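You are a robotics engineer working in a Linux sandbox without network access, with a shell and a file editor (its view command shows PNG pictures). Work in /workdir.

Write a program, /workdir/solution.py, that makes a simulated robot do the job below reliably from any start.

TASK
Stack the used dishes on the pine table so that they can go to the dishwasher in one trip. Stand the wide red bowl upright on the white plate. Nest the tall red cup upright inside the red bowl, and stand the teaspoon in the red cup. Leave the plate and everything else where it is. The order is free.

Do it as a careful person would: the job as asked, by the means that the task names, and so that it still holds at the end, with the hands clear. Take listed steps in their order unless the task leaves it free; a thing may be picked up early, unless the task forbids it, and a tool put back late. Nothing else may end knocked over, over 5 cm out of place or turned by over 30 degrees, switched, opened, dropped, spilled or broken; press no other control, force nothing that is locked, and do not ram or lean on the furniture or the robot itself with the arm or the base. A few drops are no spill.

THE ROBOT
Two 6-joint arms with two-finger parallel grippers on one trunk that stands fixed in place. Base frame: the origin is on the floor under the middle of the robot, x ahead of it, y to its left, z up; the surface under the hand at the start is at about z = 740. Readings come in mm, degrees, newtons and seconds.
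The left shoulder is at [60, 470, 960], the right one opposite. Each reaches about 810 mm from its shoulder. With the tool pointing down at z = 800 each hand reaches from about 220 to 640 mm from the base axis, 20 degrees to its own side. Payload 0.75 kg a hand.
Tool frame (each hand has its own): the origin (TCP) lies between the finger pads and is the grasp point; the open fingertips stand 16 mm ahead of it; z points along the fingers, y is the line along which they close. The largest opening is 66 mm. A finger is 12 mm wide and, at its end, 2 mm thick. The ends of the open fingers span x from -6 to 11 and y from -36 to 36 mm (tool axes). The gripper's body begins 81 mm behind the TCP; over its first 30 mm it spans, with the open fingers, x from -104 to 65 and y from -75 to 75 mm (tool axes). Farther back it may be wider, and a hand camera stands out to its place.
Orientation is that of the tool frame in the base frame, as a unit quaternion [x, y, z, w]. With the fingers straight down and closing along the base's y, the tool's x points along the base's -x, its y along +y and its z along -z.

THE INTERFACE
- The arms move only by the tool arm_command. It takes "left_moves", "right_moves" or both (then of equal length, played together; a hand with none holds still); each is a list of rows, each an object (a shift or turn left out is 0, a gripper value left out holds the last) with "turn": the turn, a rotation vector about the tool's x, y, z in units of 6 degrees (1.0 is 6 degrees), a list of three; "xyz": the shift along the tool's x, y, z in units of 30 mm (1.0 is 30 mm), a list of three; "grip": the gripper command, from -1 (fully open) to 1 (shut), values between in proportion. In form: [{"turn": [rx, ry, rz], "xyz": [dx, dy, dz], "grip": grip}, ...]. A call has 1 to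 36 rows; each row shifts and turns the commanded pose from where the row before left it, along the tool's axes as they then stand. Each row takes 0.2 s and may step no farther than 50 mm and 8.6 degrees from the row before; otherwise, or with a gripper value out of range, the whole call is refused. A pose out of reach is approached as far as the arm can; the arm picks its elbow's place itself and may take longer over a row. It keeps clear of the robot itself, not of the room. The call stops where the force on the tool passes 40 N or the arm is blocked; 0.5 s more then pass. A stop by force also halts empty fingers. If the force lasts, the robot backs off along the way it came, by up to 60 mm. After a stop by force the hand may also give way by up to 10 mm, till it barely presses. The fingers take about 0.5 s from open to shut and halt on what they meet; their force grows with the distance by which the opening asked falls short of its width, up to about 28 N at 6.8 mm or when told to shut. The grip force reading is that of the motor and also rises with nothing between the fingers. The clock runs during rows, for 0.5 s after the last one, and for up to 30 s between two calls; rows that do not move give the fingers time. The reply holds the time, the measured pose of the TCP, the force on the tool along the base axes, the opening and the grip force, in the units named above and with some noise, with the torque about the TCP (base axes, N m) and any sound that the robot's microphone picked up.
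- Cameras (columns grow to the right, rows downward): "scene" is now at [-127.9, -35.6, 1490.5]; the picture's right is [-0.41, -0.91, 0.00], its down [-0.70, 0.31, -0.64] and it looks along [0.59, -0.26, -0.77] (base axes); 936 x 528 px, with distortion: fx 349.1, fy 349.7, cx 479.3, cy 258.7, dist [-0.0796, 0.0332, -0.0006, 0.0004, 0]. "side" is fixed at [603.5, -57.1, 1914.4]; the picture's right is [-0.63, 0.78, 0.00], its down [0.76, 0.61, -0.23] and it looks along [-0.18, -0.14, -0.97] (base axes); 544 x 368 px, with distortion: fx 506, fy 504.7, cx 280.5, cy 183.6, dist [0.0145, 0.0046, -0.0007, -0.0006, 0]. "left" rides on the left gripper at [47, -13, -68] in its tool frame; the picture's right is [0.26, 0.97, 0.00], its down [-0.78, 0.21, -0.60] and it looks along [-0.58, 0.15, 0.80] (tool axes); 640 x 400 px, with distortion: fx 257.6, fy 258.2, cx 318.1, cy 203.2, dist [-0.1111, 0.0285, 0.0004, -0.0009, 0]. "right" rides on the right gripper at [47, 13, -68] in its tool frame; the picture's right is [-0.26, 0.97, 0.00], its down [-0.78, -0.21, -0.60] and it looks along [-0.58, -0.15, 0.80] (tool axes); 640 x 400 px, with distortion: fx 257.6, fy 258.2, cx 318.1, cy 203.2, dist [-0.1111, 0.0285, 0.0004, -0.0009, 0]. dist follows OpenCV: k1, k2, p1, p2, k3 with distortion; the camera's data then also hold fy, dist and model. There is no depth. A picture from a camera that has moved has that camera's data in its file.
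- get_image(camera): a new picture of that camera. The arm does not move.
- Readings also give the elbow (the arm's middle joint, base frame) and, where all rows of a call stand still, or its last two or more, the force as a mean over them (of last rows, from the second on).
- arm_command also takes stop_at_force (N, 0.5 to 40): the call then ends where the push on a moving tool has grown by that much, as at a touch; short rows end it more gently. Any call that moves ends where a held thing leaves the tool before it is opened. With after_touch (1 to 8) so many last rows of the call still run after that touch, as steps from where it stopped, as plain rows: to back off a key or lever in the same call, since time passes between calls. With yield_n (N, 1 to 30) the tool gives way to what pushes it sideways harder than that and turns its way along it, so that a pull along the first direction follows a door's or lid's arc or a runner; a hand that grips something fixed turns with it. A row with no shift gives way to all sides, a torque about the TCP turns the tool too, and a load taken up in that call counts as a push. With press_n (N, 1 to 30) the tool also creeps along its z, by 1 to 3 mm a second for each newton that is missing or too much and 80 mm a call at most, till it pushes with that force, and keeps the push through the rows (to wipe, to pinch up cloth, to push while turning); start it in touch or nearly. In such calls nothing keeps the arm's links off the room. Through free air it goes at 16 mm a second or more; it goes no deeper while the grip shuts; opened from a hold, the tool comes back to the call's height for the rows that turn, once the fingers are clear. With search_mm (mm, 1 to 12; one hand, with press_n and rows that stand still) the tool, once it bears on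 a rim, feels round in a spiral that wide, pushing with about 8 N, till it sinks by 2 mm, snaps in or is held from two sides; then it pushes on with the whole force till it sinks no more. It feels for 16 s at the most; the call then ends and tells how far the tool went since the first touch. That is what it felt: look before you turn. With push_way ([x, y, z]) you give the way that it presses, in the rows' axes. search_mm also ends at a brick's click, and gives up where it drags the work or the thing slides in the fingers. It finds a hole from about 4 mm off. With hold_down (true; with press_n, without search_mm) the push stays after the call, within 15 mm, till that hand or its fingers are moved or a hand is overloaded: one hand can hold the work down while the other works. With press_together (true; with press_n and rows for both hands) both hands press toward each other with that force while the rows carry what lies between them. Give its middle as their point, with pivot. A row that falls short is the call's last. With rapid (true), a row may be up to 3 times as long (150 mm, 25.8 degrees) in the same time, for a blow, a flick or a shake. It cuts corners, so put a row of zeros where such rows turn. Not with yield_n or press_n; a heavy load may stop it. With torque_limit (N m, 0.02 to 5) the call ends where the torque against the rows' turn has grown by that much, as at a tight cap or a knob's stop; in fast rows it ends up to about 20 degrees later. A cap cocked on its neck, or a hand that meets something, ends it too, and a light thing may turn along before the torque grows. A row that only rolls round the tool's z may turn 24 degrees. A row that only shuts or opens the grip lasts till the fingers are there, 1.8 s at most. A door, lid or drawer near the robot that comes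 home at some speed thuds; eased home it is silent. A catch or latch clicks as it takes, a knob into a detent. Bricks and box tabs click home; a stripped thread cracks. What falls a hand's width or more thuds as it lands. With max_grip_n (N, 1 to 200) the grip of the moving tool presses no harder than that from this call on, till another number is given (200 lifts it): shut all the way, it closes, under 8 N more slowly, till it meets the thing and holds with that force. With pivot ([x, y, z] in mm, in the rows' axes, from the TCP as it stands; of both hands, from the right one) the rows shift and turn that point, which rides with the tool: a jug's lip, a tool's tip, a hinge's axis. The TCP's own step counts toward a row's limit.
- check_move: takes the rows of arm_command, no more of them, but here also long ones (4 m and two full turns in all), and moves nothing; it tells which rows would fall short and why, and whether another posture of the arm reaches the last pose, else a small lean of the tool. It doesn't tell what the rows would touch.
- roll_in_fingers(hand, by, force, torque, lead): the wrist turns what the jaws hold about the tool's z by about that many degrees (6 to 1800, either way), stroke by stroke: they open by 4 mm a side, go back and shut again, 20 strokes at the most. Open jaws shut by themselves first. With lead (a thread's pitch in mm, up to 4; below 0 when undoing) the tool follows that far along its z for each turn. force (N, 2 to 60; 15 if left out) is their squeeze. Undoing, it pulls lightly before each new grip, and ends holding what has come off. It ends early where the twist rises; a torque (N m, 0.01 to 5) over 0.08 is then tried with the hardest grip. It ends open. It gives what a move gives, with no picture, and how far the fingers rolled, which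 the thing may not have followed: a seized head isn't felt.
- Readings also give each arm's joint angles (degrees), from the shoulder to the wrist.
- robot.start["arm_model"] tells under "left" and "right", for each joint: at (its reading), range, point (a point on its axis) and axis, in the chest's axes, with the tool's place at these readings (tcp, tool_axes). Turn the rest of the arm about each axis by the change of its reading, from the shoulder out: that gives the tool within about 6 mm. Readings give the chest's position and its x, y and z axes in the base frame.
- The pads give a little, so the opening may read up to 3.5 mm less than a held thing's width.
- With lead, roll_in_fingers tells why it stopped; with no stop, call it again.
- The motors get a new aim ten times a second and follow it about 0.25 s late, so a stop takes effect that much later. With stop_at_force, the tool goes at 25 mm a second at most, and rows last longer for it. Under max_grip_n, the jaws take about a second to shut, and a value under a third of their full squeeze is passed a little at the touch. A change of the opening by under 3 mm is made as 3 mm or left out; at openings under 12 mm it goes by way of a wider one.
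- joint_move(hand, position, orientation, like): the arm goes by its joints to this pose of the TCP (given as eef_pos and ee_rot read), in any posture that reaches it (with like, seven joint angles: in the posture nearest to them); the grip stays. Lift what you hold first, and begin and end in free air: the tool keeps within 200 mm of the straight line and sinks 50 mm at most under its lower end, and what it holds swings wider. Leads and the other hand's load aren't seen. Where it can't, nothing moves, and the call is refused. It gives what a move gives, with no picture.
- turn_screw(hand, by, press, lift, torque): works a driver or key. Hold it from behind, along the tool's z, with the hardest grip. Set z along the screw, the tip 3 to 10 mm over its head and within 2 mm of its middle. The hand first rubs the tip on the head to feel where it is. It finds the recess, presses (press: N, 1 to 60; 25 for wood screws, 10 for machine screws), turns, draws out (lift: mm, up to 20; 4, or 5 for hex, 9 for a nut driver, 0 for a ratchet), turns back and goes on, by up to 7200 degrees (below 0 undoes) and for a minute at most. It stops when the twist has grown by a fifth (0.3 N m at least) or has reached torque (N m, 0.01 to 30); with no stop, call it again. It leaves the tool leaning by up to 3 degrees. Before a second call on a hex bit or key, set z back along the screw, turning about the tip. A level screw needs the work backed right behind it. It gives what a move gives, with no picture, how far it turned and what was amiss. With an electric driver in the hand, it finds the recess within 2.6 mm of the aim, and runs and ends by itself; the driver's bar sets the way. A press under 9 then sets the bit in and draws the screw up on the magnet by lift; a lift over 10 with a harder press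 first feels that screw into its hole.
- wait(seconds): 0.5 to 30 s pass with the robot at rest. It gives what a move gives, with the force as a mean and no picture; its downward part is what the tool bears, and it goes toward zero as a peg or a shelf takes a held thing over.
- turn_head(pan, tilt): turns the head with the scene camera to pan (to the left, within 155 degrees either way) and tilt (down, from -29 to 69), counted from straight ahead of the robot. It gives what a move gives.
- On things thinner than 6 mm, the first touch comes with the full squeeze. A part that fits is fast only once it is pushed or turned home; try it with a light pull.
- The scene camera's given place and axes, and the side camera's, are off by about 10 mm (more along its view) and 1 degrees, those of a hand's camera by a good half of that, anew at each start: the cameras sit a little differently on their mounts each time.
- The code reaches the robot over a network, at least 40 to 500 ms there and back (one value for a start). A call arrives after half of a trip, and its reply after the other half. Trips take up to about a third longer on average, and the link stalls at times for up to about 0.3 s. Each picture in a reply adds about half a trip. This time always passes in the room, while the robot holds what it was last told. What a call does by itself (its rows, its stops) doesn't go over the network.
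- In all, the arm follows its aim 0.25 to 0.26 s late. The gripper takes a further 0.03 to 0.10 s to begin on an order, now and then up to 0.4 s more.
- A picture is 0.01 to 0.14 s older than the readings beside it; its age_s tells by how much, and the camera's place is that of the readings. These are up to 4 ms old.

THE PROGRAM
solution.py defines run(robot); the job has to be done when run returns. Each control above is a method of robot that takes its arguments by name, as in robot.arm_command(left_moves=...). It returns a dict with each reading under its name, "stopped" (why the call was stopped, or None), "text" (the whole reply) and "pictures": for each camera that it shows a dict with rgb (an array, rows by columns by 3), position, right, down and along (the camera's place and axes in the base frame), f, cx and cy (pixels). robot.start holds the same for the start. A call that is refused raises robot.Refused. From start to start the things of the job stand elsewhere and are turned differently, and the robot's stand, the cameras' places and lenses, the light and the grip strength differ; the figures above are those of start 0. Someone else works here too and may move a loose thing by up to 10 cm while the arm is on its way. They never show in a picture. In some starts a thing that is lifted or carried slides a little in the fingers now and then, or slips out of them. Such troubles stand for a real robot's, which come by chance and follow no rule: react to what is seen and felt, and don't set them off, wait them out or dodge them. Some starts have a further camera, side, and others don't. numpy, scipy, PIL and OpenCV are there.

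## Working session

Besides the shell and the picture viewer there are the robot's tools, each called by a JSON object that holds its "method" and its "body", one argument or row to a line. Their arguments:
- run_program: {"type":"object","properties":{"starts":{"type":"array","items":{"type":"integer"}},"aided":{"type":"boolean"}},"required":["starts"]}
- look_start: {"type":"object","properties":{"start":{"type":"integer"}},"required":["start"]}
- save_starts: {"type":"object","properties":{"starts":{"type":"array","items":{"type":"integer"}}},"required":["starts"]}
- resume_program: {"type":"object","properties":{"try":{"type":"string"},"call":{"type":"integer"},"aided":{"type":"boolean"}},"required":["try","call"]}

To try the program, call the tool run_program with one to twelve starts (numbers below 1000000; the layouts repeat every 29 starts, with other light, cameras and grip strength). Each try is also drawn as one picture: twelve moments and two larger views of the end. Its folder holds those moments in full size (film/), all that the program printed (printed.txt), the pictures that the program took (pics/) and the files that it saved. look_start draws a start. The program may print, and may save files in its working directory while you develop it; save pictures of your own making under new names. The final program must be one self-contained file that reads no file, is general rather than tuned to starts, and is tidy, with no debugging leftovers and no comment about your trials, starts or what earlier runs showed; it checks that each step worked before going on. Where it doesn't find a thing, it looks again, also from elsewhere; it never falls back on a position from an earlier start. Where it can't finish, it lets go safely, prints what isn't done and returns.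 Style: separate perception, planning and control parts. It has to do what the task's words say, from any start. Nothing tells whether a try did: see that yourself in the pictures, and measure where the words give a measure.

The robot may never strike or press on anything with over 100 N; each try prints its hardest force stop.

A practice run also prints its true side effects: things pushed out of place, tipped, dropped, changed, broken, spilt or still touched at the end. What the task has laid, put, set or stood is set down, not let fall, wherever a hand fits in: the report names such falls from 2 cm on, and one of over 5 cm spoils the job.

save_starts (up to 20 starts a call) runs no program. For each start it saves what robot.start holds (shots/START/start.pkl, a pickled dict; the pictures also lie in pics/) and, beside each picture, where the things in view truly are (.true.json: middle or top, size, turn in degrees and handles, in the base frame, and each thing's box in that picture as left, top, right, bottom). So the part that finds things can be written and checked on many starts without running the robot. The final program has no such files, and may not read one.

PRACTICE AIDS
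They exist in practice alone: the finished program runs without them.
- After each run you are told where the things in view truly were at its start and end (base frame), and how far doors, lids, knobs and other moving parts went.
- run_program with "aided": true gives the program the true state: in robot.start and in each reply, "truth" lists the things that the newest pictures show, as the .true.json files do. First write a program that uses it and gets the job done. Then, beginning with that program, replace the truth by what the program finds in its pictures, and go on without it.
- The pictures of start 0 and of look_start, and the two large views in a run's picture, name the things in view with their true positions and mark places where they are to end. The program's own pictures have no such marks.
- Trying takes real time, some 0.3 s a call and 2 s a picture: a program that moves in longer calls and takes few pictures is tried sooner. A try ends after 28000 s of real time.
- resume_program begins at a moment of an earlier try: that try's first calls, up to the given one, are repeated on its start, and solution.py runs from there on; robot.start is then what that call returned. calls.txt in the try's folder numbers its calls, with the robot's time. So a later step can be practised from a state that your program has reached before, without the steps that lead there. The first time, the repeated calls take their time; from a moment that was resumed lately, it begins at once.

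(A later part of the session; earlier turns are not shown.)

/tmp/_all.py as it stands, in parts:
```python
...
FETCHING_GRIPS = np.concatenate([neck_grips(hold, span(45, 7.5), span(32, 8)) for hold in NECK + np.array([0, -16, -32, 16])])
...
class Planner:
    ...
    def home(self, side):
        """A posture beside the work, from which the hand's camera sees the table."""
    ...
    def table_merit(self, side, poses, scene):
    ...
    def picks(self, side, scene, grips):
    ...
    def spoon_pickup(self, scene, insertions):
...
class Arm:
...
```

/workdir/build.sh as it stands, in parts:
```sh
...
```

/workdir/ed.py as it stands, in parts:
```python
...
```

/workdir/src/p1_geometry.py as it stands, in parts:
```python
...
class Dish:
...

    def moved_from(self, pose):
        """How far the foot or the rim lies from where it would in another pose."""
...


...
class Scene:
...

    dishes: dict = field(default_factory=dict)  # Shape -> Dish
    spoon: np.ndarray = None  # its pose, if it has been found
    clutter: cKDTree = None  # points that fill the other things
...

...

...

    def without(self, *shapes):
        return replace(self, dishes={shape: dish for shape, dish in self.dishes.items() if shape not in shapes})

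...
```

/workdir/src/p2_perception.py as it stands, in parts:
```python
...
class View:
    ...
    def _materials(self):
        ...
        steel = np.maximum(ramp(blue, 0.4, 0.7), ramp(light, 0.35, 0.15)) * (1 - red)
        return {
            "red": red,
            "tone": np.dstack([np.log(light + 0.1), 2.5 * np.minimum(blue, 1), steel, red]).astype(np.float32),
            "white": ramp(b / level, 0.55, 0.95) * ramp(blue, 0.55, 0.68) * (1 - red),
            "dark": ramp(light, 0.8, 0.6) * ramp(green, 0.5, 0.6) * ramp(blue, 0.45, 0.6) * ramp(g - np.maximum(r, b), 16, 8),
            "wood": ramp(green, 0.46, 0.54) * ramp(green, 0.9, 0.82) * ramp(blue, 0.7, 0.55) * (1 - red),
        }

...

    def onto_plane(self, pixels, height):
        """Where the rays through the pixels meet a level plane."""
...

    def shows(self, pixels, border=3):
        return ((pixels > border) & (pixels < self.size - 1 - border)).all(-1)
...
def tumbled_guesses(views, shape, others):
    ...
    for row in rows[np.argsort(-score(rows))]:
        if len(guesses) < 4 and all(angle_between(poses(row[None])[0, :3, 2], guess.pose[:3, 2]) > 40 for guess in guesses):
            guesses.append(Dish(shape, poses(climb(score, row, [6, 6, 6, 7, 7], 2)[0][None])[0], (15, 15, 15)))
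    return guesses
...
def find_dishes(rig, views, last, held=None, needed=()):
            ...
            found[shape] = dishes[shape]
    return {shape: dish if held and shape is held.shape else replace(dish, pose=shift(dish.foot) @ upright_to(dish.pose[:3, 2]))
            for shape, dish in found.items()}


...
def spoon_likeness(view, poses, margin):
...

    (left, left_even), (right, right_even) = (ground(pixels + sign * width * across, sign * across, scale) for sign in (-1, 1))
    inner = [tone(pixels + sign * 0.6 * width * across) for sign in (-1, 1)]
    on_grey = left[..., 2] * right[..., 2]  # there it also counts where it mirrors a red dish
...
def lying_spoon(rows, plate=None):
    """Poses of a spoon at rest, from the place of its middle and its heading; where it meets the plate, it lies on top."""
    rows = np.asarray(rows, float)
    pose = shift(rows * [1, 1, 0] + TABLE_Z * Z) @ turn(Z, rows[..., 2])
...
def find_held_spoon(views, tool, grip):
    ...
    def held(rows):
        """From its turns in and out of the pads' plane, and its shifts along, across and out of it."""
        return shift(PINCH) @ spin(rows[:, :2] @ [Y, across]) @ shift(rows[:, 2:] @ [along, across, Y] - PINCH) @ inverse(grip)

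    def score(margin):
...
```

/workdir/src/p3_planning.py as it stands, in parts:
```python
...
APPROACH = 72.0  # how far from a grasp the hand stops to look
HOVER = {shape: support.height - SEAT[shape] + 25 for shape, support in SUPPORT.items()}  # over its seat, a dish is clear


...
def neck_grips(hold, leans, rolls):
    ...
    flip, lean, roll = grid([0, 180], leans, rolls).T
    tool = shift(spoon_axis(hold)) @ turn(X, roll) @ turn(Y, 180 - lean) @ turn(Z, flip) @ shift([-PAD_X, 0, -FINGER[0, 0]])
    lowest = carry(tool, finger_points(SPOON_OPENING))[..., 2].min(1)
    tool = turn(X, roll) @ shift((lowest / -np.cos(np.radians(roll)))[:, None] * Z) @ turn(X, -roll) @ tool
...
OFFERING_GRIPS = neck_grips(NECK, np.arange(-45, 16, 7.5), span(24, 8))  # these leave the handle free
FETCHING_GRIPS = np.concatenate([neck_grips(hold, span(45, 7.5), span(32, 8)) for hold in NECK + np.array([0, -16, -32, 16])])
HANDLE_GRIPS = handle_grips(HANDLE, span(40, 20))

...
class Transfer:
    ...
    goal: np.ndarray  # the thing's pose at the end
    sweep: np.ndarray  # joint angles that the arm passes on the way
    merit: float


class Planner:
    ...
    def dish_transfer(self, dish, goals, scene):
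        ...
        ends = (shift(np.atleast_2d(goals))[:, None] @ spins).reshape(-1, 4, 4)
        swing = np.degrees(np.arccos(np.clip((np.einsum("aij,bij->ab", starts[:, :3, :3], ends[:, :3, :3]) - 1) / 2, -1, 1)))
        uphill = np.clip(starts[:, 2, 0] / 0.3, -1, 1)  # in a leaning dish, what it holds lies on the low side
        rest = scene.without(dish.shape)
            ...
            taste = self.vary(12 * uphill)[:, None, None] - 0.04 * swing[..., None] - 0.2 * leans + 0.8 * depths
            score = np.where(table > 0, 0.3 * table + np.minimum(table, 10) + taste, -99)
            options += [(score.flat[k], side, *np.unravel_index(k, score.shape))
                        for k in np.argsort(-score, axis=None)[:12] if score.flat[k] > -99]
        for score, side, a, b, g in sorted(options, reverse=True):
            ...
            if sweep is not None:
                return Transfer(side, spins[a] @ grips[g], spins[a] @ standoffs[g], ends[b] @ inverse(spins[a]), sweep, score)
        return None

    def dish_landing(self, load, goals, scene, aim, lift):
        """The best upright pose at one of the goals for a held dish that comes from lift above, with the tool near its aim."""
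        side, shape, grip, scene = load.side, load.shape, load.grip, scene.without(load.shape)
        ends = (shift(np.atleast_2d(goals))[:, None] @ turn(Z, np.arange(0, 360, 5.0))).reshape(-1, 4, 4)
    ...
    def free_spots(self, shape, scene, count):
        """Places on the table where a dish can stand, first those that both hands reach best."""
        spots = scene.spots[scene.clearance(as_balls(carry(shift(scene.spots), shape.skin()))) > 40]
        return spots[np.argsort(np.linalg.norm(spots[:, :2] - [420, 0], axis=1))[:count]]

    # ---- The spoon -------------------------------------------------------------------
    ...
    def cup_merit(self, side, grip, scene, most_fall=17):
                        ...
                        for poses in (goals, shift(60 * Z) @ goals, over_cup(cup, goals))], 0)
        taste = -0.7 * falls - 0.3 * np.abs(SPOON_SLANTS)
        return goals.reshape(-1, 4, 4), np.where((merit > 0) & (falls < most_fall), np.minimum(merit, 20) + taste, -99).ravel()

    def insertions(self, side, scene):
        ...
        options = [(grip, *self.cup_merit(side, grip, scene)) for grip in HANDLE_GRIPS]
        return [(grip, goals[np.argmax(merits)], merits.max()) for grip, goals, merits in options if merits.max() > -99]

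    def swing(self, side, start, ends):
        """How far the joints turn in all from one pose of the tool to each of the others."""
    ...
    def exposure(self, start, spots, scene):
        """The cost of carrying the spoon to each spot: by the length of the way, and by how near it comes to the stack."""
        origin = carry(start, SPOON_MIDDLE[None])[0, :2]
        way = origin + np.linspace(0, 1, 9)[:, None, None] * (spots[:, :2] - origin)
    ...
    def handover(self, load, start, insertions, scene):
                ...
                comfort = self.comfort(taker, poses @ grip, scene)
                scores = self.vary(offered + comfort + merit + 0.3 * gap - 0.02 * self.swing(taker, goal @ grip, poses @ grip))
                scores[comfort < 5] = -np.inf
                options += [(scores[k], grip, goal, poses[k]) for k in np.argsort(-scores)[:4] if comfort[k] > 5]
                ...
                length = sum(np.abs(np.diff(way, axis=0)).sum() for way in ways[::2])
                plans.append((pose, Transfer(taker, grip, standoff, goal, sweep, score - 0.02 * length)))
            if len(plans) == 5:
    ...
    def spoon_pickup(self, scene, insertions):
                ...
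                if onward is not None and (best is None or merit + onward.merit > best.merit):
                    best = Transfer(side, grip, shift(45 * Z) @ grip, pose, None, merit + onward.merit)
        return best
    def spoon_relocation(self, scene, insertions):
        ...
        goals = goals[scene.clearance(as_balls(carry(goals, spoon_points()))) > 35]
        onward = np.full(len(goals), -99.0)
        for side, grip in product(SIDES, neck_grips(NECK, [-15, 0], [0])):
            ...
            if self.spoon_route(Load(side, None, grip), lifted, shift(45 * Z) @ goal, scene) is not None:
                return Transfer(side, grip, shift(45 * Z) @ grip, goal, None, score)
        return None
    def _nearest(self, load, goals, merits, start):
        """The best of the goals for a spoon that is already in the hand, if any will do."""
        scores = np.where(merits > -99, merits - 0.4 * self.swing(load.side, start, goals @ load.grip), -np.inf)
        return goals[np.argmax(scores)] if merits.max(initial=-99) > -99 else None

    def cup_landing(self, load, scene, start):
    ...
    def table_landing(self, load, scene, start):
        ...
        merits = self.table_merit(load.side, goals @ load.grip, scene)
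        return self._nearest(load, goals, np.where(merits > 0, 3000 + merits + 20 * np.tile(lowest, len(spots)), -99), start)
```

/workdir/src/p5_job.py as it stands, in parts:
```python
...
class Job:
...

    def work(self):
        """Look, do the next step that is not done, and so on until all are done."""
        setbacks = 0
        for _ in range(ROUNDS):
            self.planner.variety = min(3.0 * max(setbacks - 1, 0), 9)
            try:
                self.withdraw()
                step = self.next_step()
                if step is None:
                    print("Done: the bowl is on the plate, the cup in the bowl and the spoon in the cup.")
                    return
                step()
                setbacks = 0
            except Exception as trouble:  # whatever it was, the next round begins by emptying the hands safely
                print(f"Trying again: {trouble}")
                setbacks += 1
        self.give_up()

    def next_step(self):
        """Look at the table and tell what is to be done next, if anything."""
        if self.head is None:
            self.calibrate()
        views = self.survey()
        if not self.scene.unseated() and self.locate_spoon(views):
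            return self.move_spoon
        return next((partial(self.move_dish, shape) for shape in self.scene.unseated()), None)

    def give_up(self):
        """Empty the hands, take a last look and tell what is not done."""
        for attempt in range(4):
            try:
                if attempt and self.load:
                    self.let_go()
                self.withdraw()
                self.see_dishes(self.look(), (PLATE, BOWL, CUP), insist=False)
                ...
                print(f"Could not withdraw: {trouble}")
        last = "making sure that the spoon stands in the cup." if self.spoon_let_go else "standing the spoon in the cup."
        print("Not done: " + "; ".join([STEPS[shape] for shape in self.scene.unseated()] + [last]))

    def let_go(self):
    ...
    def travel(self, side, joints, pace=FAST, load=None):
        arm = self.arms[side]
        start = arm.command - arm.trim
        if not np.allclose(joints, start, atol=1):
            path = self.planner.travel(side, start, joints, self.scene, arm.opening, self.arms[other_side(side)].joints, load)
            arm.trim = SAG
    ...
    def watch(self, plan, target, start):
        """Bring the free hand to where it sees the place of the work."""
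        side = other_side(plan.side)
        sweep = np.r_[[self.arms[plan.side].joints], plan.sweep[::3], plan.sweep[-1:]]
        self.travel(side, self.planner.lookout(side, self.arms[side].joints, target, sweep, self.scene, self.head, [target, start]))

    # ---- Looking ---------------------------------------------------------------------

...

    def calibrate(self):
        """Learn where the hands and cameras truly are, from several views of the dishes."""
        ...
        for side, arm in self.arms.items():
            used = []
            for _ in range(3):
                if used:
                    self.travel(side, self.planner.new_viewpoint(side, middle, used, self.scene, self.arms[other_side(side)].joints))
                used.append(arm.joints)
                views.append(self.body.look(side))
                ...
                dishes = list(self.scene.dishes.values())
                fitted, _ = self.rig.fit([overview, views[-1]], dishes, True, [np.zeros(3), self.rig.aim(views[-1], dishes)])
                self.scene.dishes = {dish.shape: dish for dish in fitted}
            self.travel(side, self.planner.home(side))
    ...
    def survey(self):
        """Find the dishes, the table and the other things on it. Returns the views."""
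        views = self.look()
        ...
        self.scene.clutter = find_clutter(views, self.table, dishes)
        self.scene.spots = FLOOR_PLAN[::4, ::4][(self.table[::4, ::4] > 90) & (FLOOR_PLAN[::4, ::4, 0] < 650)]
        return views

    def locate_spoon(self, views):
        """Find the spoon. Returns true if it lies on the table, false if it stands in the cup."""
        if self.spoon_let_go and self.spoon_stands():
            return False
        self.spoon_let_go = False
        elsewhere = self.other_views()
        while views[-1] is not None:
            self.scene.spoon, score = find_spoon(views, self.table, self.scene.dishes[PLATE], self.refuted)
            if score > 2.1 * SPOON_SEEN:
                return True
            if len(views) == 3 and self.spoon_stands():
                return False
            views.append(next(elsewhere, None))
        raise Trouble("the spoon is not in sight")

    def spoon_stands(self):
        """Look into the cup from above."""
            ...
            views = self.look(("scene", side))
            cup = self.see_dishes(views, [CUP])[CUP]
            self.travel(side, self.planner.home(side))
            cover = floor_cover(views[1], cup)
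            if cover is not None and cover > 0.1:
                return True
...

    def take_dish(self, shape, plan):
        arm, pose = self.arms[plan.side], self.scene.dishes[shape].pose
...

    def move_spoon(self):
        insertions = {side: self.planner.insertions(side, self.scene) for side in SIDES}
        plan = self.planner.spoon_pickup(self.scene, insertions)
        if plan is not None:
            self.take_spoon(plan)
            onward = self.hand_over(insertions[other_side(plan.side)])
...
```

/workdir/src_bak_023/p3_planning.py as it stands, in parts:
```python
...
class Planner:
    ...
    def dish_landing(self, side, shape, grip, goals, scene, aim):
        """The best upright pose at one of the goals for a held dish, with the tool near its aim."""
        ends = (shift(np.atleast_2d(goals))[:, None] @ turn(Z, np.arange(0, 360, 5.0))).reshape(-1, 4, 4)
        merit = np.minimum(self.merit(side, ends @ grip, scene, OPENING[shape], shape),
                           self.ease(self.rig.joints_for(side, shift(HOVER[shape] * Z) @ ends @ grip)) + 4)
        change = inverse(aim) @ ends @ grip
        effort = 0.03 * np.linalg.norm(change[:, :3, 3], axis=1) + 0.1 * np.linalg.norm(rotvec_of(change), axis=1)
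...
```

```bash
cd /workdir && grep -n "onto_plane" *.py | head -5; python3 - <<'E'
from ed import *
between(P2,"    def onto_plane(","    def shows(","")
edit(P2,
('''            "dark": ramp(light, 0.8, 0.6) * ramp(green, 0.5, 0.6) * ramp(blue, 0.45, 0.6) * ramp(g - np.maximum(r, b), 16, 8),
''','''            "dark": ramp(light, 0.8, 0.6) * grey,
'''),
('''        return {
            "red": red,''','''        grey = ramp(green, 0.5, 0.6) * ramp(blue, 0.45, 0.6) * ramp(g - np.maximum(r, b), 16, 8)
        return {
            "red": red,'''),
('''        if len(guesses) < 4 and all(angle_between(poses(row[None])[0, :3, 2], guess.pose[:3, 2]) > 40 for guess in guesses):
''','''        axis = poses(row[None])[0, :3, 2]
        if len(guesses) < 4 and all(angle_between(axis, guess.pose[:3, 2]) > 40 for guess in guesses):
'''),
('''    return {shape: dish if held and shape is held.shape else replace(dish, pose=shift(dish.foot) @ upright_to(dish.pose[:3, 2]))
            for shape, dish in found.items()}
''','''    return {shape: dish if held and shape is held.shape else dish.unspun() for shape, dish in found.items()}
'''),
('''    (left, left_even), (right, right_even) = (ground(pixels + sign * width * across, sign * across, scale) for sign in (-1, 1))
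''','''    left, left_even = ground(pixels - width * across, -across, scale)
    right, right_even = ground(pixels + width * across, across, scale)
'''),
('''    """Poses of a spoon at rest, from the place of its middle and its heading; where it meets the plate, it lies on top."""
''','''    """Poses of a spoon at rest, from the place of its middle and its heading; it may lie on the plate."""
'''),
('''        return shift(PINCH) @ spin(rows[:, :2] @ [Y, across]) @ shift(rows[:, 2:] @ [along, across, Y] - PINCH) @ inverse(grip)
''','''        swing, slide = spin(rows[:, :2] @ [Y, across]), shift(rows[:, 2:] @ [along, across, Y])
        return shift(PINCH) @ swing @ slide @ shift(-PINCH) @ inverse(grip)
'''))
edit(P1,('''    def moved_from(self, pose):''','''    def unspun(self):
        """The same dish, in a frame that is not turned about its axis."""
        return replace(self, pose=shift(self.foot) @ upright_to(self.pose[:3, 2]))

    def moved_from(self, pose):'''))
edit(P3,
('''HOVER = {shape: support.height - SEAT[shape] + 25 for shape, support in SUPPORT.items()}  # over its seat, a dish is clear
''','''HOVER = {shape: below.height - SEAT[shape] + 25 for shape, below in SUPPORT.items()}  # over its seat, a dish is clear
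'''),
('''    tool = shift(spoon_axis(hold)) @ turn(X, roll) @ turn(Y, 180 - lean) @ turn(Z, flip) @ shift([-PAD_X, 0, -FINGER[0, 0]])
''','''    fingertips = shift([PAD_X, 0, FINGER[0, 0]])
    tool = shift(spoon_axis(hold)) @ turn(X, roll) @ turn(Y, 180 - lean) @ turn(Z, flip) @ inverse(fingertips)
'''),
('''FETCHING_GRIPS = np.concatenate([neck_grips(hold, span(45, 7.5), span(32, 8)) for hold in NECK + np.array([0, -16, -32, 16])])
''','''FETCHING_GRIPS = np.concatenate([neck_grips(NECK + off, span(45, 7.5), span(32, 8)) for off in (0, -16, -32, 16)])
'''),
('''        swing = np.degrees(np.arccos(np.clip((np.einsum("aij,bij->ab", starts[:, :3, :3], ends[:, :3, :3]) - 1) / 2, -1, 1)))
''','''        traces = np.einsum("aij,bij->ab", starts[:, :3, :3], ends[:, :3, :3])
        swing = np.degrees(np.arccos(np.clip((traces - 1) / 2, -1, 1)))
'''),
('''np.minimum(table, 10) + taste, -99)''','''np.minimum(table, 10) + taste, -np.inf)'''),
('''if score.flat[k] > -99]''','''if table.flat[k] > 0]'''),
('''                return Transfer(side, spins[a] @ grips[g], spins[a] @ standoffs[g], ends[b] @ inverse(spins[a]), sweep, score)
''','''                goal = ends[b] @ inverse(spins[a])
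                return Transfer(side, spins[a] @ grips[g], spins[a] @ standoffs[g], goal, score, sweep)
'''),
('''        """The best upright pose at one of the goals for a held dish that comes from lift above, with the tool near its aim."""
''','''        """The best upright pose at one of the goals for a held dish, with the tool near its aim.

        The dish is to come down from the height of lift.
        """
'''),
('''        taste = -0.7 * falls - 0.3 * np.abs(SPOON_SLANTS)
        return goals.reshape(-1, 4, 4), np.where((merit > 0) & (falls < most_fall), np.minimum(merit, 20) + taste, -99).ravel()
''','''        taste = np.minimum(merit, 20) - 0.7 * falls - 0.3 * np.abs(SPOON_SLANTS)
        return goals.reshape(-1, 4, 4), np.where((merit > 0) & (falls < most_fall), taste, -np.inf).ravel()
'''),
('''        return [(grip, goals[np.argmax(merits)], merits.max()) for grip, goals, merits in options if merits.max() > -99]
''','''        return [(grip, goals[np.argmax(merits)], merits.max())
                for grip, goals, merits in options if np.isfinite(merits).any()]
'''),
('''        """The cost of carrying the spoon to each spot: by the length of the way, and by how near it comes to the stack."""
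''','''        """The cost of carrying the spoon to each spot: by the way's length and by its nearness to the stack."""
'''),
('''                scores = self.vary(offered + comfort + merit + 0.3 * gap - 0.02 * self.swing(taker, goal @ grip, poses @ grip))
''','''                onward = merit - 0.02 * self.swing(taker, goal @ grip, poses @ grip)
                scores = self.vary(offered + comfort + 0.3 * gap + onward)
'''),
('''Transfer(taker, grip, standoff, goal, sweep, score - 0.02 * length)''','''Transfer(taker, grip, standoff, goal, score - 0.02 * length, sweep)'''),
('''grip, pose, None, merit + onward.merit)''','''grip, pose, merit + onward.merit)'''),
('''grip, goal, None, score)''','''grip, goal, score)'''),
('''    sweep: np.ndarray  # joint angles that the arm passes on the way
    merit: float
''','''    merit: float
    sweep: np.ndarray = None  # joint angles that the arm passes on the way, if the other hand is to watch
'''),
('''        onward = np.full(len(goals), -99.0)''','''        onward = np.zeros(len(goals))'''),
('''        scores = np.where(merits > -99, merits - 0.4 * self.swing(load.side, start, goals @ load.grip), -np.inf)
        return goals[np.argmax(scores)] if merits.max(initial=-99) > -99 else None
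''','''        scores = merits - 0.4 * self.swing(load.side, start, goals @ load.grip)
        return goals[np.argmax(scores)] if np.isfinite(scores).any() else None
'''),
('''        return self._nearest(load, goals, np.where(merits > 0, 3000 + merits + 20 * np.tile(lowest, len(spots)), -99), start)
''','''        merits = np.where(merits > 0, merits + 20 * np.tile(lowest, len(spots)), -np.inf)
        return self._nearest(load, goals, merits, start)
'''))
edit(P5,
('''        last = "making sure that the spoon stands in the cup." if self.spoon_let_go else "standing the spoon in the cup."
        print("Not done: " + "; ".join([STEPS[shape] for shape in self.scene.unseated()] + [last]))
''','''        last = "making sure that the spoon stands in the cup" if self.spoon_let_go else "standing the spoon in the cup"
        print("Not done: " + "; ".join([STEPS[shape] for shape in self.scene.unseated()] + [last]) + ".")
'''),
('''        arm = self.arms[side]
        start = arm.command - arm.trim
''','''        arm, other = self.arms[side], self.arms[other_side(side)]
        start = arm.command - arm.trim
'''),
('''arm.opening, self.arms[other_side(side)].joints, load)''','''arm.opening, other.joints, load)'''),
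('''        self.travel(side, self.planner.lookout(side, self.arms[side].joints, target, sweep, self.scene, self.head, [target, start]))
''','''        lookout = self.planner.lookout(side, self.arms[side].joints, target, sweep, self.scene, self.head, [target, start])
        self.travel(side, lookout)
'''),
('''            used = []
            for _ in range(3):
                if used:
                    self.travel(side, self.planner.new_viewpoint(side, middle, used, self.scene, self.arms[other_side(side)].joints))
''','''            used, other = [], self.arms[other_side(side)]
            for _ in range(3):
                if used:
                    self.travel(side, self.planner.new_viewpoint(side, middle, used, self.scene, other.joints))
'''),
('''                fitted, _ = self.rig.fit([overview, views[-1]], dishes, True, [np.zeros(3), self.rig.aim(views[-1], dishes)])
''','''                turns = [np.zeros(3), self.rig.aim(views[-1], dishes)]
                fitted, _ = self.rig.fit([overview, views[-1]], dishes, True, turns)
'''))
edit(P5,('''        side = other_side(plan.side)
        sweep = np.r_[[self.arms[plan.side].joints], plan.sweep[::3], plan.sweep[-1:]]
        lookout = self.planner.lookout(side, self.arms[side].joints, target, sweep, self.scene, self.head, [target, start])
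        self.travel(side, lookout)
''','''        side = other_side(plan.side)
        joints, sweep = self.arms[side].joints, np.r_[[self.arms[plan.side].joints], plan.sweep[::3], plan.sweep[-1:]]
        self.travel(side, self.planner.lookout(side, joints, target, sweep, self.scene, self.head, [target, start]))
'''))
E
awk 'length>120{print FILENAME":"FNR": "$0}' src/p*.py; python3 unused.py; grep -n "99" src/p3_planning.py; cat t44.py; cat t48.py
```

```text
good_021_dev.py:407:    def onto_plane(self, pixels, height):
solution.py:413:    def onto_plane(self, pixels, height):
['run', 'numpy']
124:        return np.nan_to_num(np.minimum(joints - self.EASY_LOW, self.EASY_HIGH - joints).min(-1), nan=-99)
from lib import *
def scene_of(st):
    s=start(st); tr=truth(st)
    rig=Rig({k:Kinematics(s['arm_model'][k],np.array(s['chest position'])) for k in SIDES}); P=Planner(rig)
    t=tr['teaspoon']
    pts=[]
    for n,o in tr.items():
        if n not in NM and n!='teaspoon' and 'size' in o and max(o['size'])<400 and o['centre'][2]>740:
            h=np.array(o['size'])/2; g=grid(span(h[0],10),span(h[1],10),span(h[2],10))
            pts.append(carry(shift(o['centre'])@turn(Z,o.get('yaw') or 0),g))
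    sc=Scene({sh:Dish(sh,shift([*tr[n]['centre'][:2],740])) for n,sh in NM.items()},lying_spoon([*t['centre'][:2],t['yaw']]),cKDTree(np.concatenate(pts)) if pts else None,grid(np.arange(290,650,40),np.arange(-360,260,40),[740]))
    for sh in (BOWL,CUP): sc.dishes[sh]=Dish(sh,shift(sc.seat(sh)))
    return P,sc,t
def route_txt(P,load,a,b,sc):
    path=P.spoon_route(load,a,b,sc); poses=P.rig.hand_pose(load.side,path)@inverse(load.grip)
    mid=carry(poses,SPOON_MIDDLE[None])[:,0]; d=np.linalg.norm((mid-sc.dishes[PLATE].foot)[:,:2],axis=1)
    tools=poses@load.grip; sh=np.linalg.norm(np.diff(tools[:,:3,3],axis=0),axis=1); tu=np.linalg.norm(rotvec_of(inverse(tools[:-1])@tools[1:]),axis=1)
    return f"len{np.linalg.norm(np.diff(mid,axis=0),axis=1).sum():4.0f} T{np.maximum(sh,5*tu).sum()/100:4.1f}s plate{d[0]-100:4.0f}/{d.min()-100:4.0f}/{d[-1]-100:4.0f} hi{mid[:,2].max()-740:4.0f}"
if __name__=='__main__':
  for st in range(int(sys.argv[1]),29,2):
    P,sc,t=scene_of(st); t0=time.time()
    out=f"{st:2d} pl{sc.dishes[PLATE].foot[:2].round()} sp{np.round(t['centre'][:2])} {t['yaw']:5.0f}"
    ins={k:P.insertions(k,sc) for k in SIDES}
    p=P.spoon_pickup(sc,ins)
    if not p:
        q=P.spoon_relocation(sc,ins)
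        if q: out+=f' reloc {q.side[0]} '+route_txt(P,Load(q.side,None,q.grip),sc.spoon,shift(45*Z)@q.goal,sc); sc.spoon=q.goal; p=P.spoon_pickup(sc,ins)
    if p:
        t1=time.time(); L=Load(p.side,None,p.grip); pose,o=P.handover(L,sc.spoon,ins[other_side(p.side)],sc)
        out+=f' | {p.side[0]} m{p.merit:4.1f} at{carry(pose,SPOON_MIDDLE[None])[0].round()} pitch{angle_between(pose[:3,0],Z)-90:3.0f} gap{hands_gap(p.grip,o.grip):.0f} '+route_txt(P,L,sc.spoon,pose,sc)+' > '+route_txt(P,Load(o.side,None,o.grip),pose,over_cup(sc.dishes[CUP],o.goal),sc)[:15]+f' {time.time()-t1:.1f}s'
    else: out+=' | NONE'
    print(out,f'{time.time()-t0:.1f}s',flush=True)
from t44 import *
rng=np.random.default_rng(int(sys.argv[1]))
for k in range(22):
    st=int(rng.integers(29)); P,sc,t=scene_of(st); pl=sc.dishes[PLATE]
    while True:
        a=rng.uniform(0,2*np.pi); r=rng.uniform(60,165); row=[*(pl.foot[:2]+r*np.array([np.cos(a),np.sin(a)])),rng.uniform(0,360)]
        T=lying_spoon(row,pl); pts=carry(T,spoon_points()); d=np.linalg.norm((pts-pl.foot)[:,:2],axis=1)
        if 32<d.min()<100 and pts[:,0].min()>215: break
    sc.spoon=T; t0=time.time()
    ins={k:P.insertions(k,sc) for k in SIDES}; p=P.spoon_pickup(sc,ins); kind='hand'
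    if not p: p=P.spoon_relocation(sc,ins); kind='reloc'
    out=f"{st:2d} az{np.degrees(a):4.0f} r{r:4.0f} rel{(row[2]-np.degrees(a)+180)%360-180:5.0f} dmin{d.min():4.0f} pitch{angle_between(T[:3,0],Z)-90:4.0f} "
    print(out+(f"{kind} {p.side[0]} hold{carry(p.grip,PINCH[None])[0,0]:.0f} roll{90-angle_between(p.grip[:3,1],Z):.0f} lean{angle_between(p.grip[:3,2],X)-90:.0f} tm{P.table_merit(p.side,(T@p.grip)[None],sc)[0]:.0f}" if p else 'NONE'),f'{time.time()-t0:.0f}s',flush=True)
```

```bash
cd /workdir && python3 - <<'E'
from ed import *
edit(P1,('''    def without(self''','''    def spoon_near(self, places, distance):
        """Whether the spoon is known to lie within that distance of each place on the table."""
        if self.spoon is None:
            return np.zeros(places.shape[:-1], bool)
        return cKDTree(carry(self.spoon, spoon_points())[:, :2]).query(places[..., :2])[0] < distance

    def without(self'''),
("    spoon: np.ndarray = None  # its pose, if it has been found","    spoon: np.ndarray = None  # its pose, if it has been seen lying"))
edit(P3,('''shape.skin()))) > 40]
''','''shape.skin()))) > 40]
        spots = spots[~scene.spoon_near(spots, shape.rim + 40)]
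'''))
between(P5,"    def work(self):","    def give_up(self):",'''    def work(self):
        """Look, do the next step that is not done, and so on until all are done."""
        for _ in range(ROUNDS):
            self.planner.variety = min(3.0 * max(self.setbacks - 1, 0), 9)
            try:
                self.withdraw()
                step = self.next_step()
                if step is None:
                    print("Done: the bowl is on the plate, the cup in the bowl and the spoon in the cup.")
                    return
                step()
                self.setbacks = 0
            except Exception as trouble:  # whatever it was, the next round begins by emptying the hands safely
                print(f"Trying again: {trouble}")
                self.setbacks += 1
        self.give_up()

    def next_step(self):
        """Look at the table and tell what is to be done next, if anything."""
        if self.head is None:
            self.calibrate()
        views, scene = self.survey(), self.scene
        on_plate = scene.spoon_near(scene.seat(BOWL), BOWL.rim + 15)
        if self.setbacks >= 3 and not scene.unseated() and self.unstack is None and (on_plate or scene.spoon is None):
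            self.unstack = True  # the bowl may cover the spoon
        if self.unstack and scene.rests_in(BOWL, PLATE):
            return partial(self.move_aside, BOWL)
        if self.unstack:
            self.unstack = False
        if on_plate if BOWL in scene.unseated() else not scene.unseated() and self.locate_spoon(views):
            return self.move_spoon
        return next((partial(self.move_dish, shape) for shape in scene.unseated()), None)

''')
E
sed -n 1,62p src/p5_job.py
```

```text
# ======================================================================================
# The job
# ======================================================================================

ROUNDS = 20  # the most steps that are tried, repeats included
SPOON_SEEN = 0.28  # the least likeness that counts as a sight of the spoon
STEPS = {BOWL: "standing the bowl on the plate", CUP: "nesting the cup upright in the bowl"}
LAST_GAP = 11.0  # at this height over its seat a dish is centred for the last time


class Job:
    def __init__(self, robot):
        self.body = Body(robot)
        self.rig, self.arms = self.body.rig, self.body.arms
        self.planner = Planner(self.rig)
        self.scene = Scene()
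        self.load = None
        self.table_votes, self.table = 0, None
        self.refuted = []  # poses at which a close look showed no spoon
        self.head = None  # where the scene camera is, once the cameras are calibrated
        self.spoon_let_go = False

    def work(self):
        """Look, do the next step that is not done, and so on until all are done."""
        for _ in range(ROUNDS):
            self.planner.variety = min(3.0 * max(self.setbacks - 1, 0), 9)
            try:
                self.withdraw()
                step = self.next_step()
                if step is None:
                    print("Done: the bowl is on the plate, the cup in the bowl and the spoon in the cup.")
                    return
                step()
                self.setbacks = 0
            except Exception as trouble:  # whatever it was, the next round begins by emptying the hands safely
                print(f"Trying again: {trouble}")
                self.setbacks += 1
        self.give_up()

    def next_step(self):
        """Look at the table and tell what is to be done next, if anything."""
        if self.head is None:
            self.calibrate()
        views, scene = self.survey(), self.scene
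        on_plate = scene.spoon_near(scene.seat(BOWL), BOWL.rim + 15)
        if self.setbacks >= 3 and not scene.unseated() and self.unstack is None and (on_plate or scene.spoon is None):
            self.unstack = True  # the bowl may cover the spoon
        if self.unstack and scene.rests_in(BOWL, PLATE):
            return partial(self.move_aside, BOWL)
        if self.unstack:
            self.unstack = False
        if on_plate if BOWL in scene.unseated() else not scene.unseated() and self.locate_spoon(views):
            return self.move_spoon
        return next((partial(self.move_dish, shape) for shape in scene.unseated()), None)

    def give_up(self):
        """Empty the hands, take a last look and tell what is not done."""
        for attempt in range(4):
            try:
                if attempt and self.load:
                    self.let_go()
                self.withdraw()
```

```bash
cd /workdir && python3 - <<'E'
from ed import *
between(P5,"        views, scene = self.survey(), self.scene\n","    def give_up(self):",'''        views = self.survey()
        spoon_on_plate = self.scene.spoon_near(self.scene.seat(BOWL), BOWL.rim + 15)
        if not self.scene.seated(BOWL):
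            return self.move_spoon if spoon_on_plate else partial(self.move_dish, BOWL)
        if not self.scene.seated(CUP):
            return partial(self.move_dish, CUP)
        if self.setbacks >= 3 and not self.was_unstacked and (spoon_on_plate or self.scene.spoon is None):
            return self.unstack
        return self.move_spoon if self.locate_spoon(views) else None

''')
edit(P5,('''        self.spoon_let_go = False

    def work''','''        self.setbacks = 0  # rounds that have failed in a row
        self.spoon_let_go = self.was_unstacked = False

    def work'''),
('''        """Find the dishes, the table and the other things on it. Returns the views."""''',
 '''        """Find the dishes, the table, the spoon if it shows, and the other things. Returns the views."""'''),
('''(FLOOR_PLAN[::4, ::4, 0] < 650)]
        return views
''','''(FLOOR_PLAN[::4, ::4, 0] < 650)]
        self.see_spoon(views)
        return views
'''),
('''    def calibrate(self):''','''    def see_stack(self, views):
        """Make sure that the dishes still stand in one another. Returns the cup."""
        cup = self.see_dishes(views, [CUP])[CUP]
        if self.scene.unseated():
            raise Trouble("the stack has been disturbed")
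        return cup

    def see_spoon(self, views):
        pose, score = find_spoon(views, self.table, self.scene.dishes[PLATE], self.refuted)
        self.scene.spoon = pose if score > 2.1 * SPOON_SEEN else None

    def calibrate(self):'''),
('''            cup = self.see_dishes(views, [CUP])[CUP]
            self.travel(side, self.planner.home(side))''','''            cup = self.see_stack(views)
            self.travel(side, self.planner.home(side))'''),
('''        self.see_dishes(views, [CUP])
        if self.scene.unseated():
            raise Trouble("the stack has been disturbed")
        for grip''','''        self.see_stack(views)
        for grip'''),
('''    def take_dish(self, shape, plan):''','''    def unstack(self):
        """Clear the plate, since the bowl may cover the spoon."""
        for shape in (CUP, BOWL):
            self.move_aside(shape)
            self.withdraw()
            self.survey()
        self.was_unstacked, self.refuted = True, []

    def take_dish(self, shape, plan):'''),
('''    def move_spoon(self):
        insertions = {side: self.planner.insertions(side, self.scene) for side in SIDES}
        plan = self.planner.spoon_pickup(self.scene, insertions)
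''','''    def move_spoon(self):
        """Stand the spoon in the cup; if it lies badly for that, or the stack is not ready, lay it elsewhere."""
        insertions = {side: self.planner.insertions(side, self.scene) for side in SIDES}
        plan = None if self.scene.unseated() else self.planner.spoon_pickup(self.scene, insertions)
'''))
between(P5,"    def locate_spoon(self, views):","    def spoon_stands(self):",'''    def locate_spoon(self, views):
        """Find the spoon. Returns true if it lies on the table, false if it stands in the cup."""
        if (self.spoon_let_go or self.scene.spoon is None) and self.spoon_stands():
            return False
        self.spoon_let_go = False
        elsewhere = self.other_views()
        while self.scene.spoon is None:
            views.append(next(elsewhere, None))
            if views[-1] is None:
                raise Trouble("the spoon is not in sight")
            self.see_spoon(views)
        return True

''')
E
awk 'length>120{print FILENAME":"FNR": "$0}' src/p*.py; python3 unused.py
cat > src/x7.py <<'E'

ROUNDS = 16
def dev_hooks(wrap, log, LOG, state):
    """Practice set-up: lay the spoon into the plate first, and seat the bowl beside it."""
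    first = Job.next_step; stage = {'n': 0}
    def onto_plate(self):
        pl = self.scene.dishes[PLATE]; P = self.planner; best = None
        rows = np.array([[*(pl.foot[:2] + 52 * np.array([np.cos(a), np.sin(a)])), np.degrees(a) + d] for a in np.radians(np.arange(0, 360, 15)) for d in (90, -90)])
        goals = lying_spoon(rows, pl)
        for side in SIDES:
            for merit, grip in P.picks(side, self.scene, FETCHING_GRIPS):
                m = P.table_merit(side, goals @ grip, self.scene)
                sc = np.where(m > 0, merit + np.minimum(m, 8) - 0.03 * P.swing(side, self.scene.spoon @ grip, goals @ grip), -999)
                k = np.argmax(sc)
                if best is None or sc[k] > best.merit: best = Transfer(side, grip, shift(45 * Z) @ grip, goals[k], sc[k])
        log('SETUP', best.merit, best.goal[:3, 3])
        self.take_spoon(best); self.lay_spoon(best.goal); stage['n'] = 1
    def next_step(self):
        step = first(self)
        if stage['n'] == 0: return lambda: onto_plate(self)
        if stage['n'] == 1:
            if not self.scene.seated(BOWL): return partial(self.move_dish, BOWL)
            stage['n'] = 2
        return step
    Job.next_step = next_step
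E
./build.sh src/x7.py
```

```text
['numpy', 'run']
2258 solution.py
```

{"method": "run_program", "body": {
  "starts": [0,1,2,3],
  "aided": true
}}

```text
start 0: the program ran to its end; ended at 813 s after 493 calls; force stops 0; side effects: none; picture: runs/036_start0/film.png
truly, at the start (base frame, mm): red bowl middle [544.0, -100.0, 785.0], turned -105.0 degrees; side plate middle [333.0, -312.0, 750.0], turned -75.0 degrees; red cup middle [590.0, -322.0, 813.0], turned -136.0 degrees; teaspoon middle [269.0, -46.0, 747.0], turned -169.0 degrees; sponge middle [655.0, 310.0, 756.0]
truly, at the end (base frame, mm): red bowl middle [334.0, -311.0, 791.0], turned -145.0 degrees; side plate middle [333.0, -312.0, 750.0], turned -75.0 degrees; red cup middle [337.0, -312.0, 839.0], turned -11.0 degrees; teaspoon middle [345.0, -266.0, 758.0], turned 164.0 degrees
Trying again: the spoon does not lie as it seemed to
Trying again: the spoon does not lie as it seemed to
Trying again: the spoon does not lie as it seemed to
Trying again: the spoon does not lie as it seemed to
Trying again: the spoon does not lie as it seemed to
Trying again: the spoon does not lie as it seemed to
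Trying again: the spoon does not lie as it seemed to
Trying again: the spoon does not lie as it seemed to
Trying again: no hand can take the spoon
Trying again: no hand can take the spoon
Not done: standing the spoon in the cup.

start 1: the program ran to its end; ended at 953 s after 679 calls; force stops 0; side effects: none; picture: runs/036_start1/film.png
truly, at the start (base frame, mm): red bowl middle [632.0, 217.0, 785.0], turned -43.0 degrees; side plate middle [328.0, 75.0, 750.0], turned 107.0 degrees; red cup middle [478.0, -157.0, 813.0], turned -155.0 degrees; teaspoon middle [297.0, 295.0, 747.0], turned 36.0 degrees
truly, at the end (base frame, mm): red bowl middle [325.0, 70.0, 791.0], turned -74.0 degrees; side plate middle [328.0, 75.0, 750.0], turned 107.0 degrees; red cup middle [326.0, 71.0, 839.0], turned -158.0 degrees; teaspoon middle [307.0, 116.0, 757.0], turned 13.0 degrees
Trying again: the left arm stopped: stopped in row 5 (left hand): the held thing left the tool; the commanded pose is now the measured one
Trying again: the left arm stopped: stopped in row 5 (left hand): the held thing left the tool; the commanded pose is now the measured one
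Trying again: the right arm has no free way
Trying again: the right arm has no free way
Trying again: the right arm has no free way
Trying again: the right arm has no free way
Trying again: the right arm has no free way
Trying again: no hand can take the spoon
Trying again: no hand can take the spoon
Trying again: no hand can take the spoon
Not done: standing the spoon in the cup.

start 2: the program ran to its end; ended at 865 s after 521 calls; force stops 0; side effects: none; picture: runs/036_start2/film.png
truly, at the start (base frame, mm): red bowl middle [587.0, -100.0, 785.0], turned -85.0 degrees; side plate middle [320.0, -115.0, 750.0], turned 180.0 degrees; red cup middle [499.0, -239.0, 813.0], turned 36.0 degrees; teaspoon middle [277.0, 72.0, 747.0], turned 88.0 degrees
truly, at the end (base frame, mm): red bowl middle [323.0, -110.0, 791.0], turned -163.0 degrees; side plate middle [320.0, -115.0, 750.0], turned 180.0 degrees; red cup middle [323.0, -110.0, 839.0], turned 39.0 degrees; teaspoon middle [365.0, -100.0, 758.0], turned 103.0 degrees
Trying again: no hand can take the spoon
Trying again: the spoon does not lie as it seemed to
Trying again: no hand can take the spoon
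Trying again: no hand can take the spoon
Trying again: no hand can take the spoon
Trying again: no hand can take the spoon
Trying again: the spoon does not lie as it seemed to
Trying again: the spoon does not lie as it seemed to
Trying again: no hand can take the spoon
Trying again: no hand can take the spoon
Not done: standing the spoon in the cup.

start 3: the program ran to its end; ended at 917 s after 527 calls; force stops 0; side effects: none; picture: runs/036_start3/film.png
truly, at the start (base frame, mm): red bowl middle [587.0, 52.0, 785.0], turned 122.0 degrees; side plate middle [287.0, 4.0, 750.0], turned -162.0 degrees; red cup middle [497.0, -200.0, 813.0], turned 109.0 degrees; teaspoon middle [319.0, 227.0, 747.0], turned -10.0 degrees
truly, at the end (base frame, mm): red bowl middle [287.0, 7.0, 791.0], turned 71.0 degrees; side plate middle [287.0, 4.0, 750.0], turned -162.0 degrees; red cup middle [287.0, 7.0, 839.0], turned 130.0 degrees; teaspoon middle [301.0, 50.0, 758.0], turned -13.0 degrees
Trying again: no hand can take the spoon
Trying again: no hand can take the spoon
Trying again: no hand can take the spoon
Trying again: no hand can take the spoon
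Trying again: no hand can take the spoon
Trying again: no hand can take the spoon
Trying again: no hand can take the spoon
Trying again: no hand can take the spoon
Trying again: no hand can take the spoon
Trying again: the spoon does not lie as it seemed to
Not done: standing the spoon in the cup.
```

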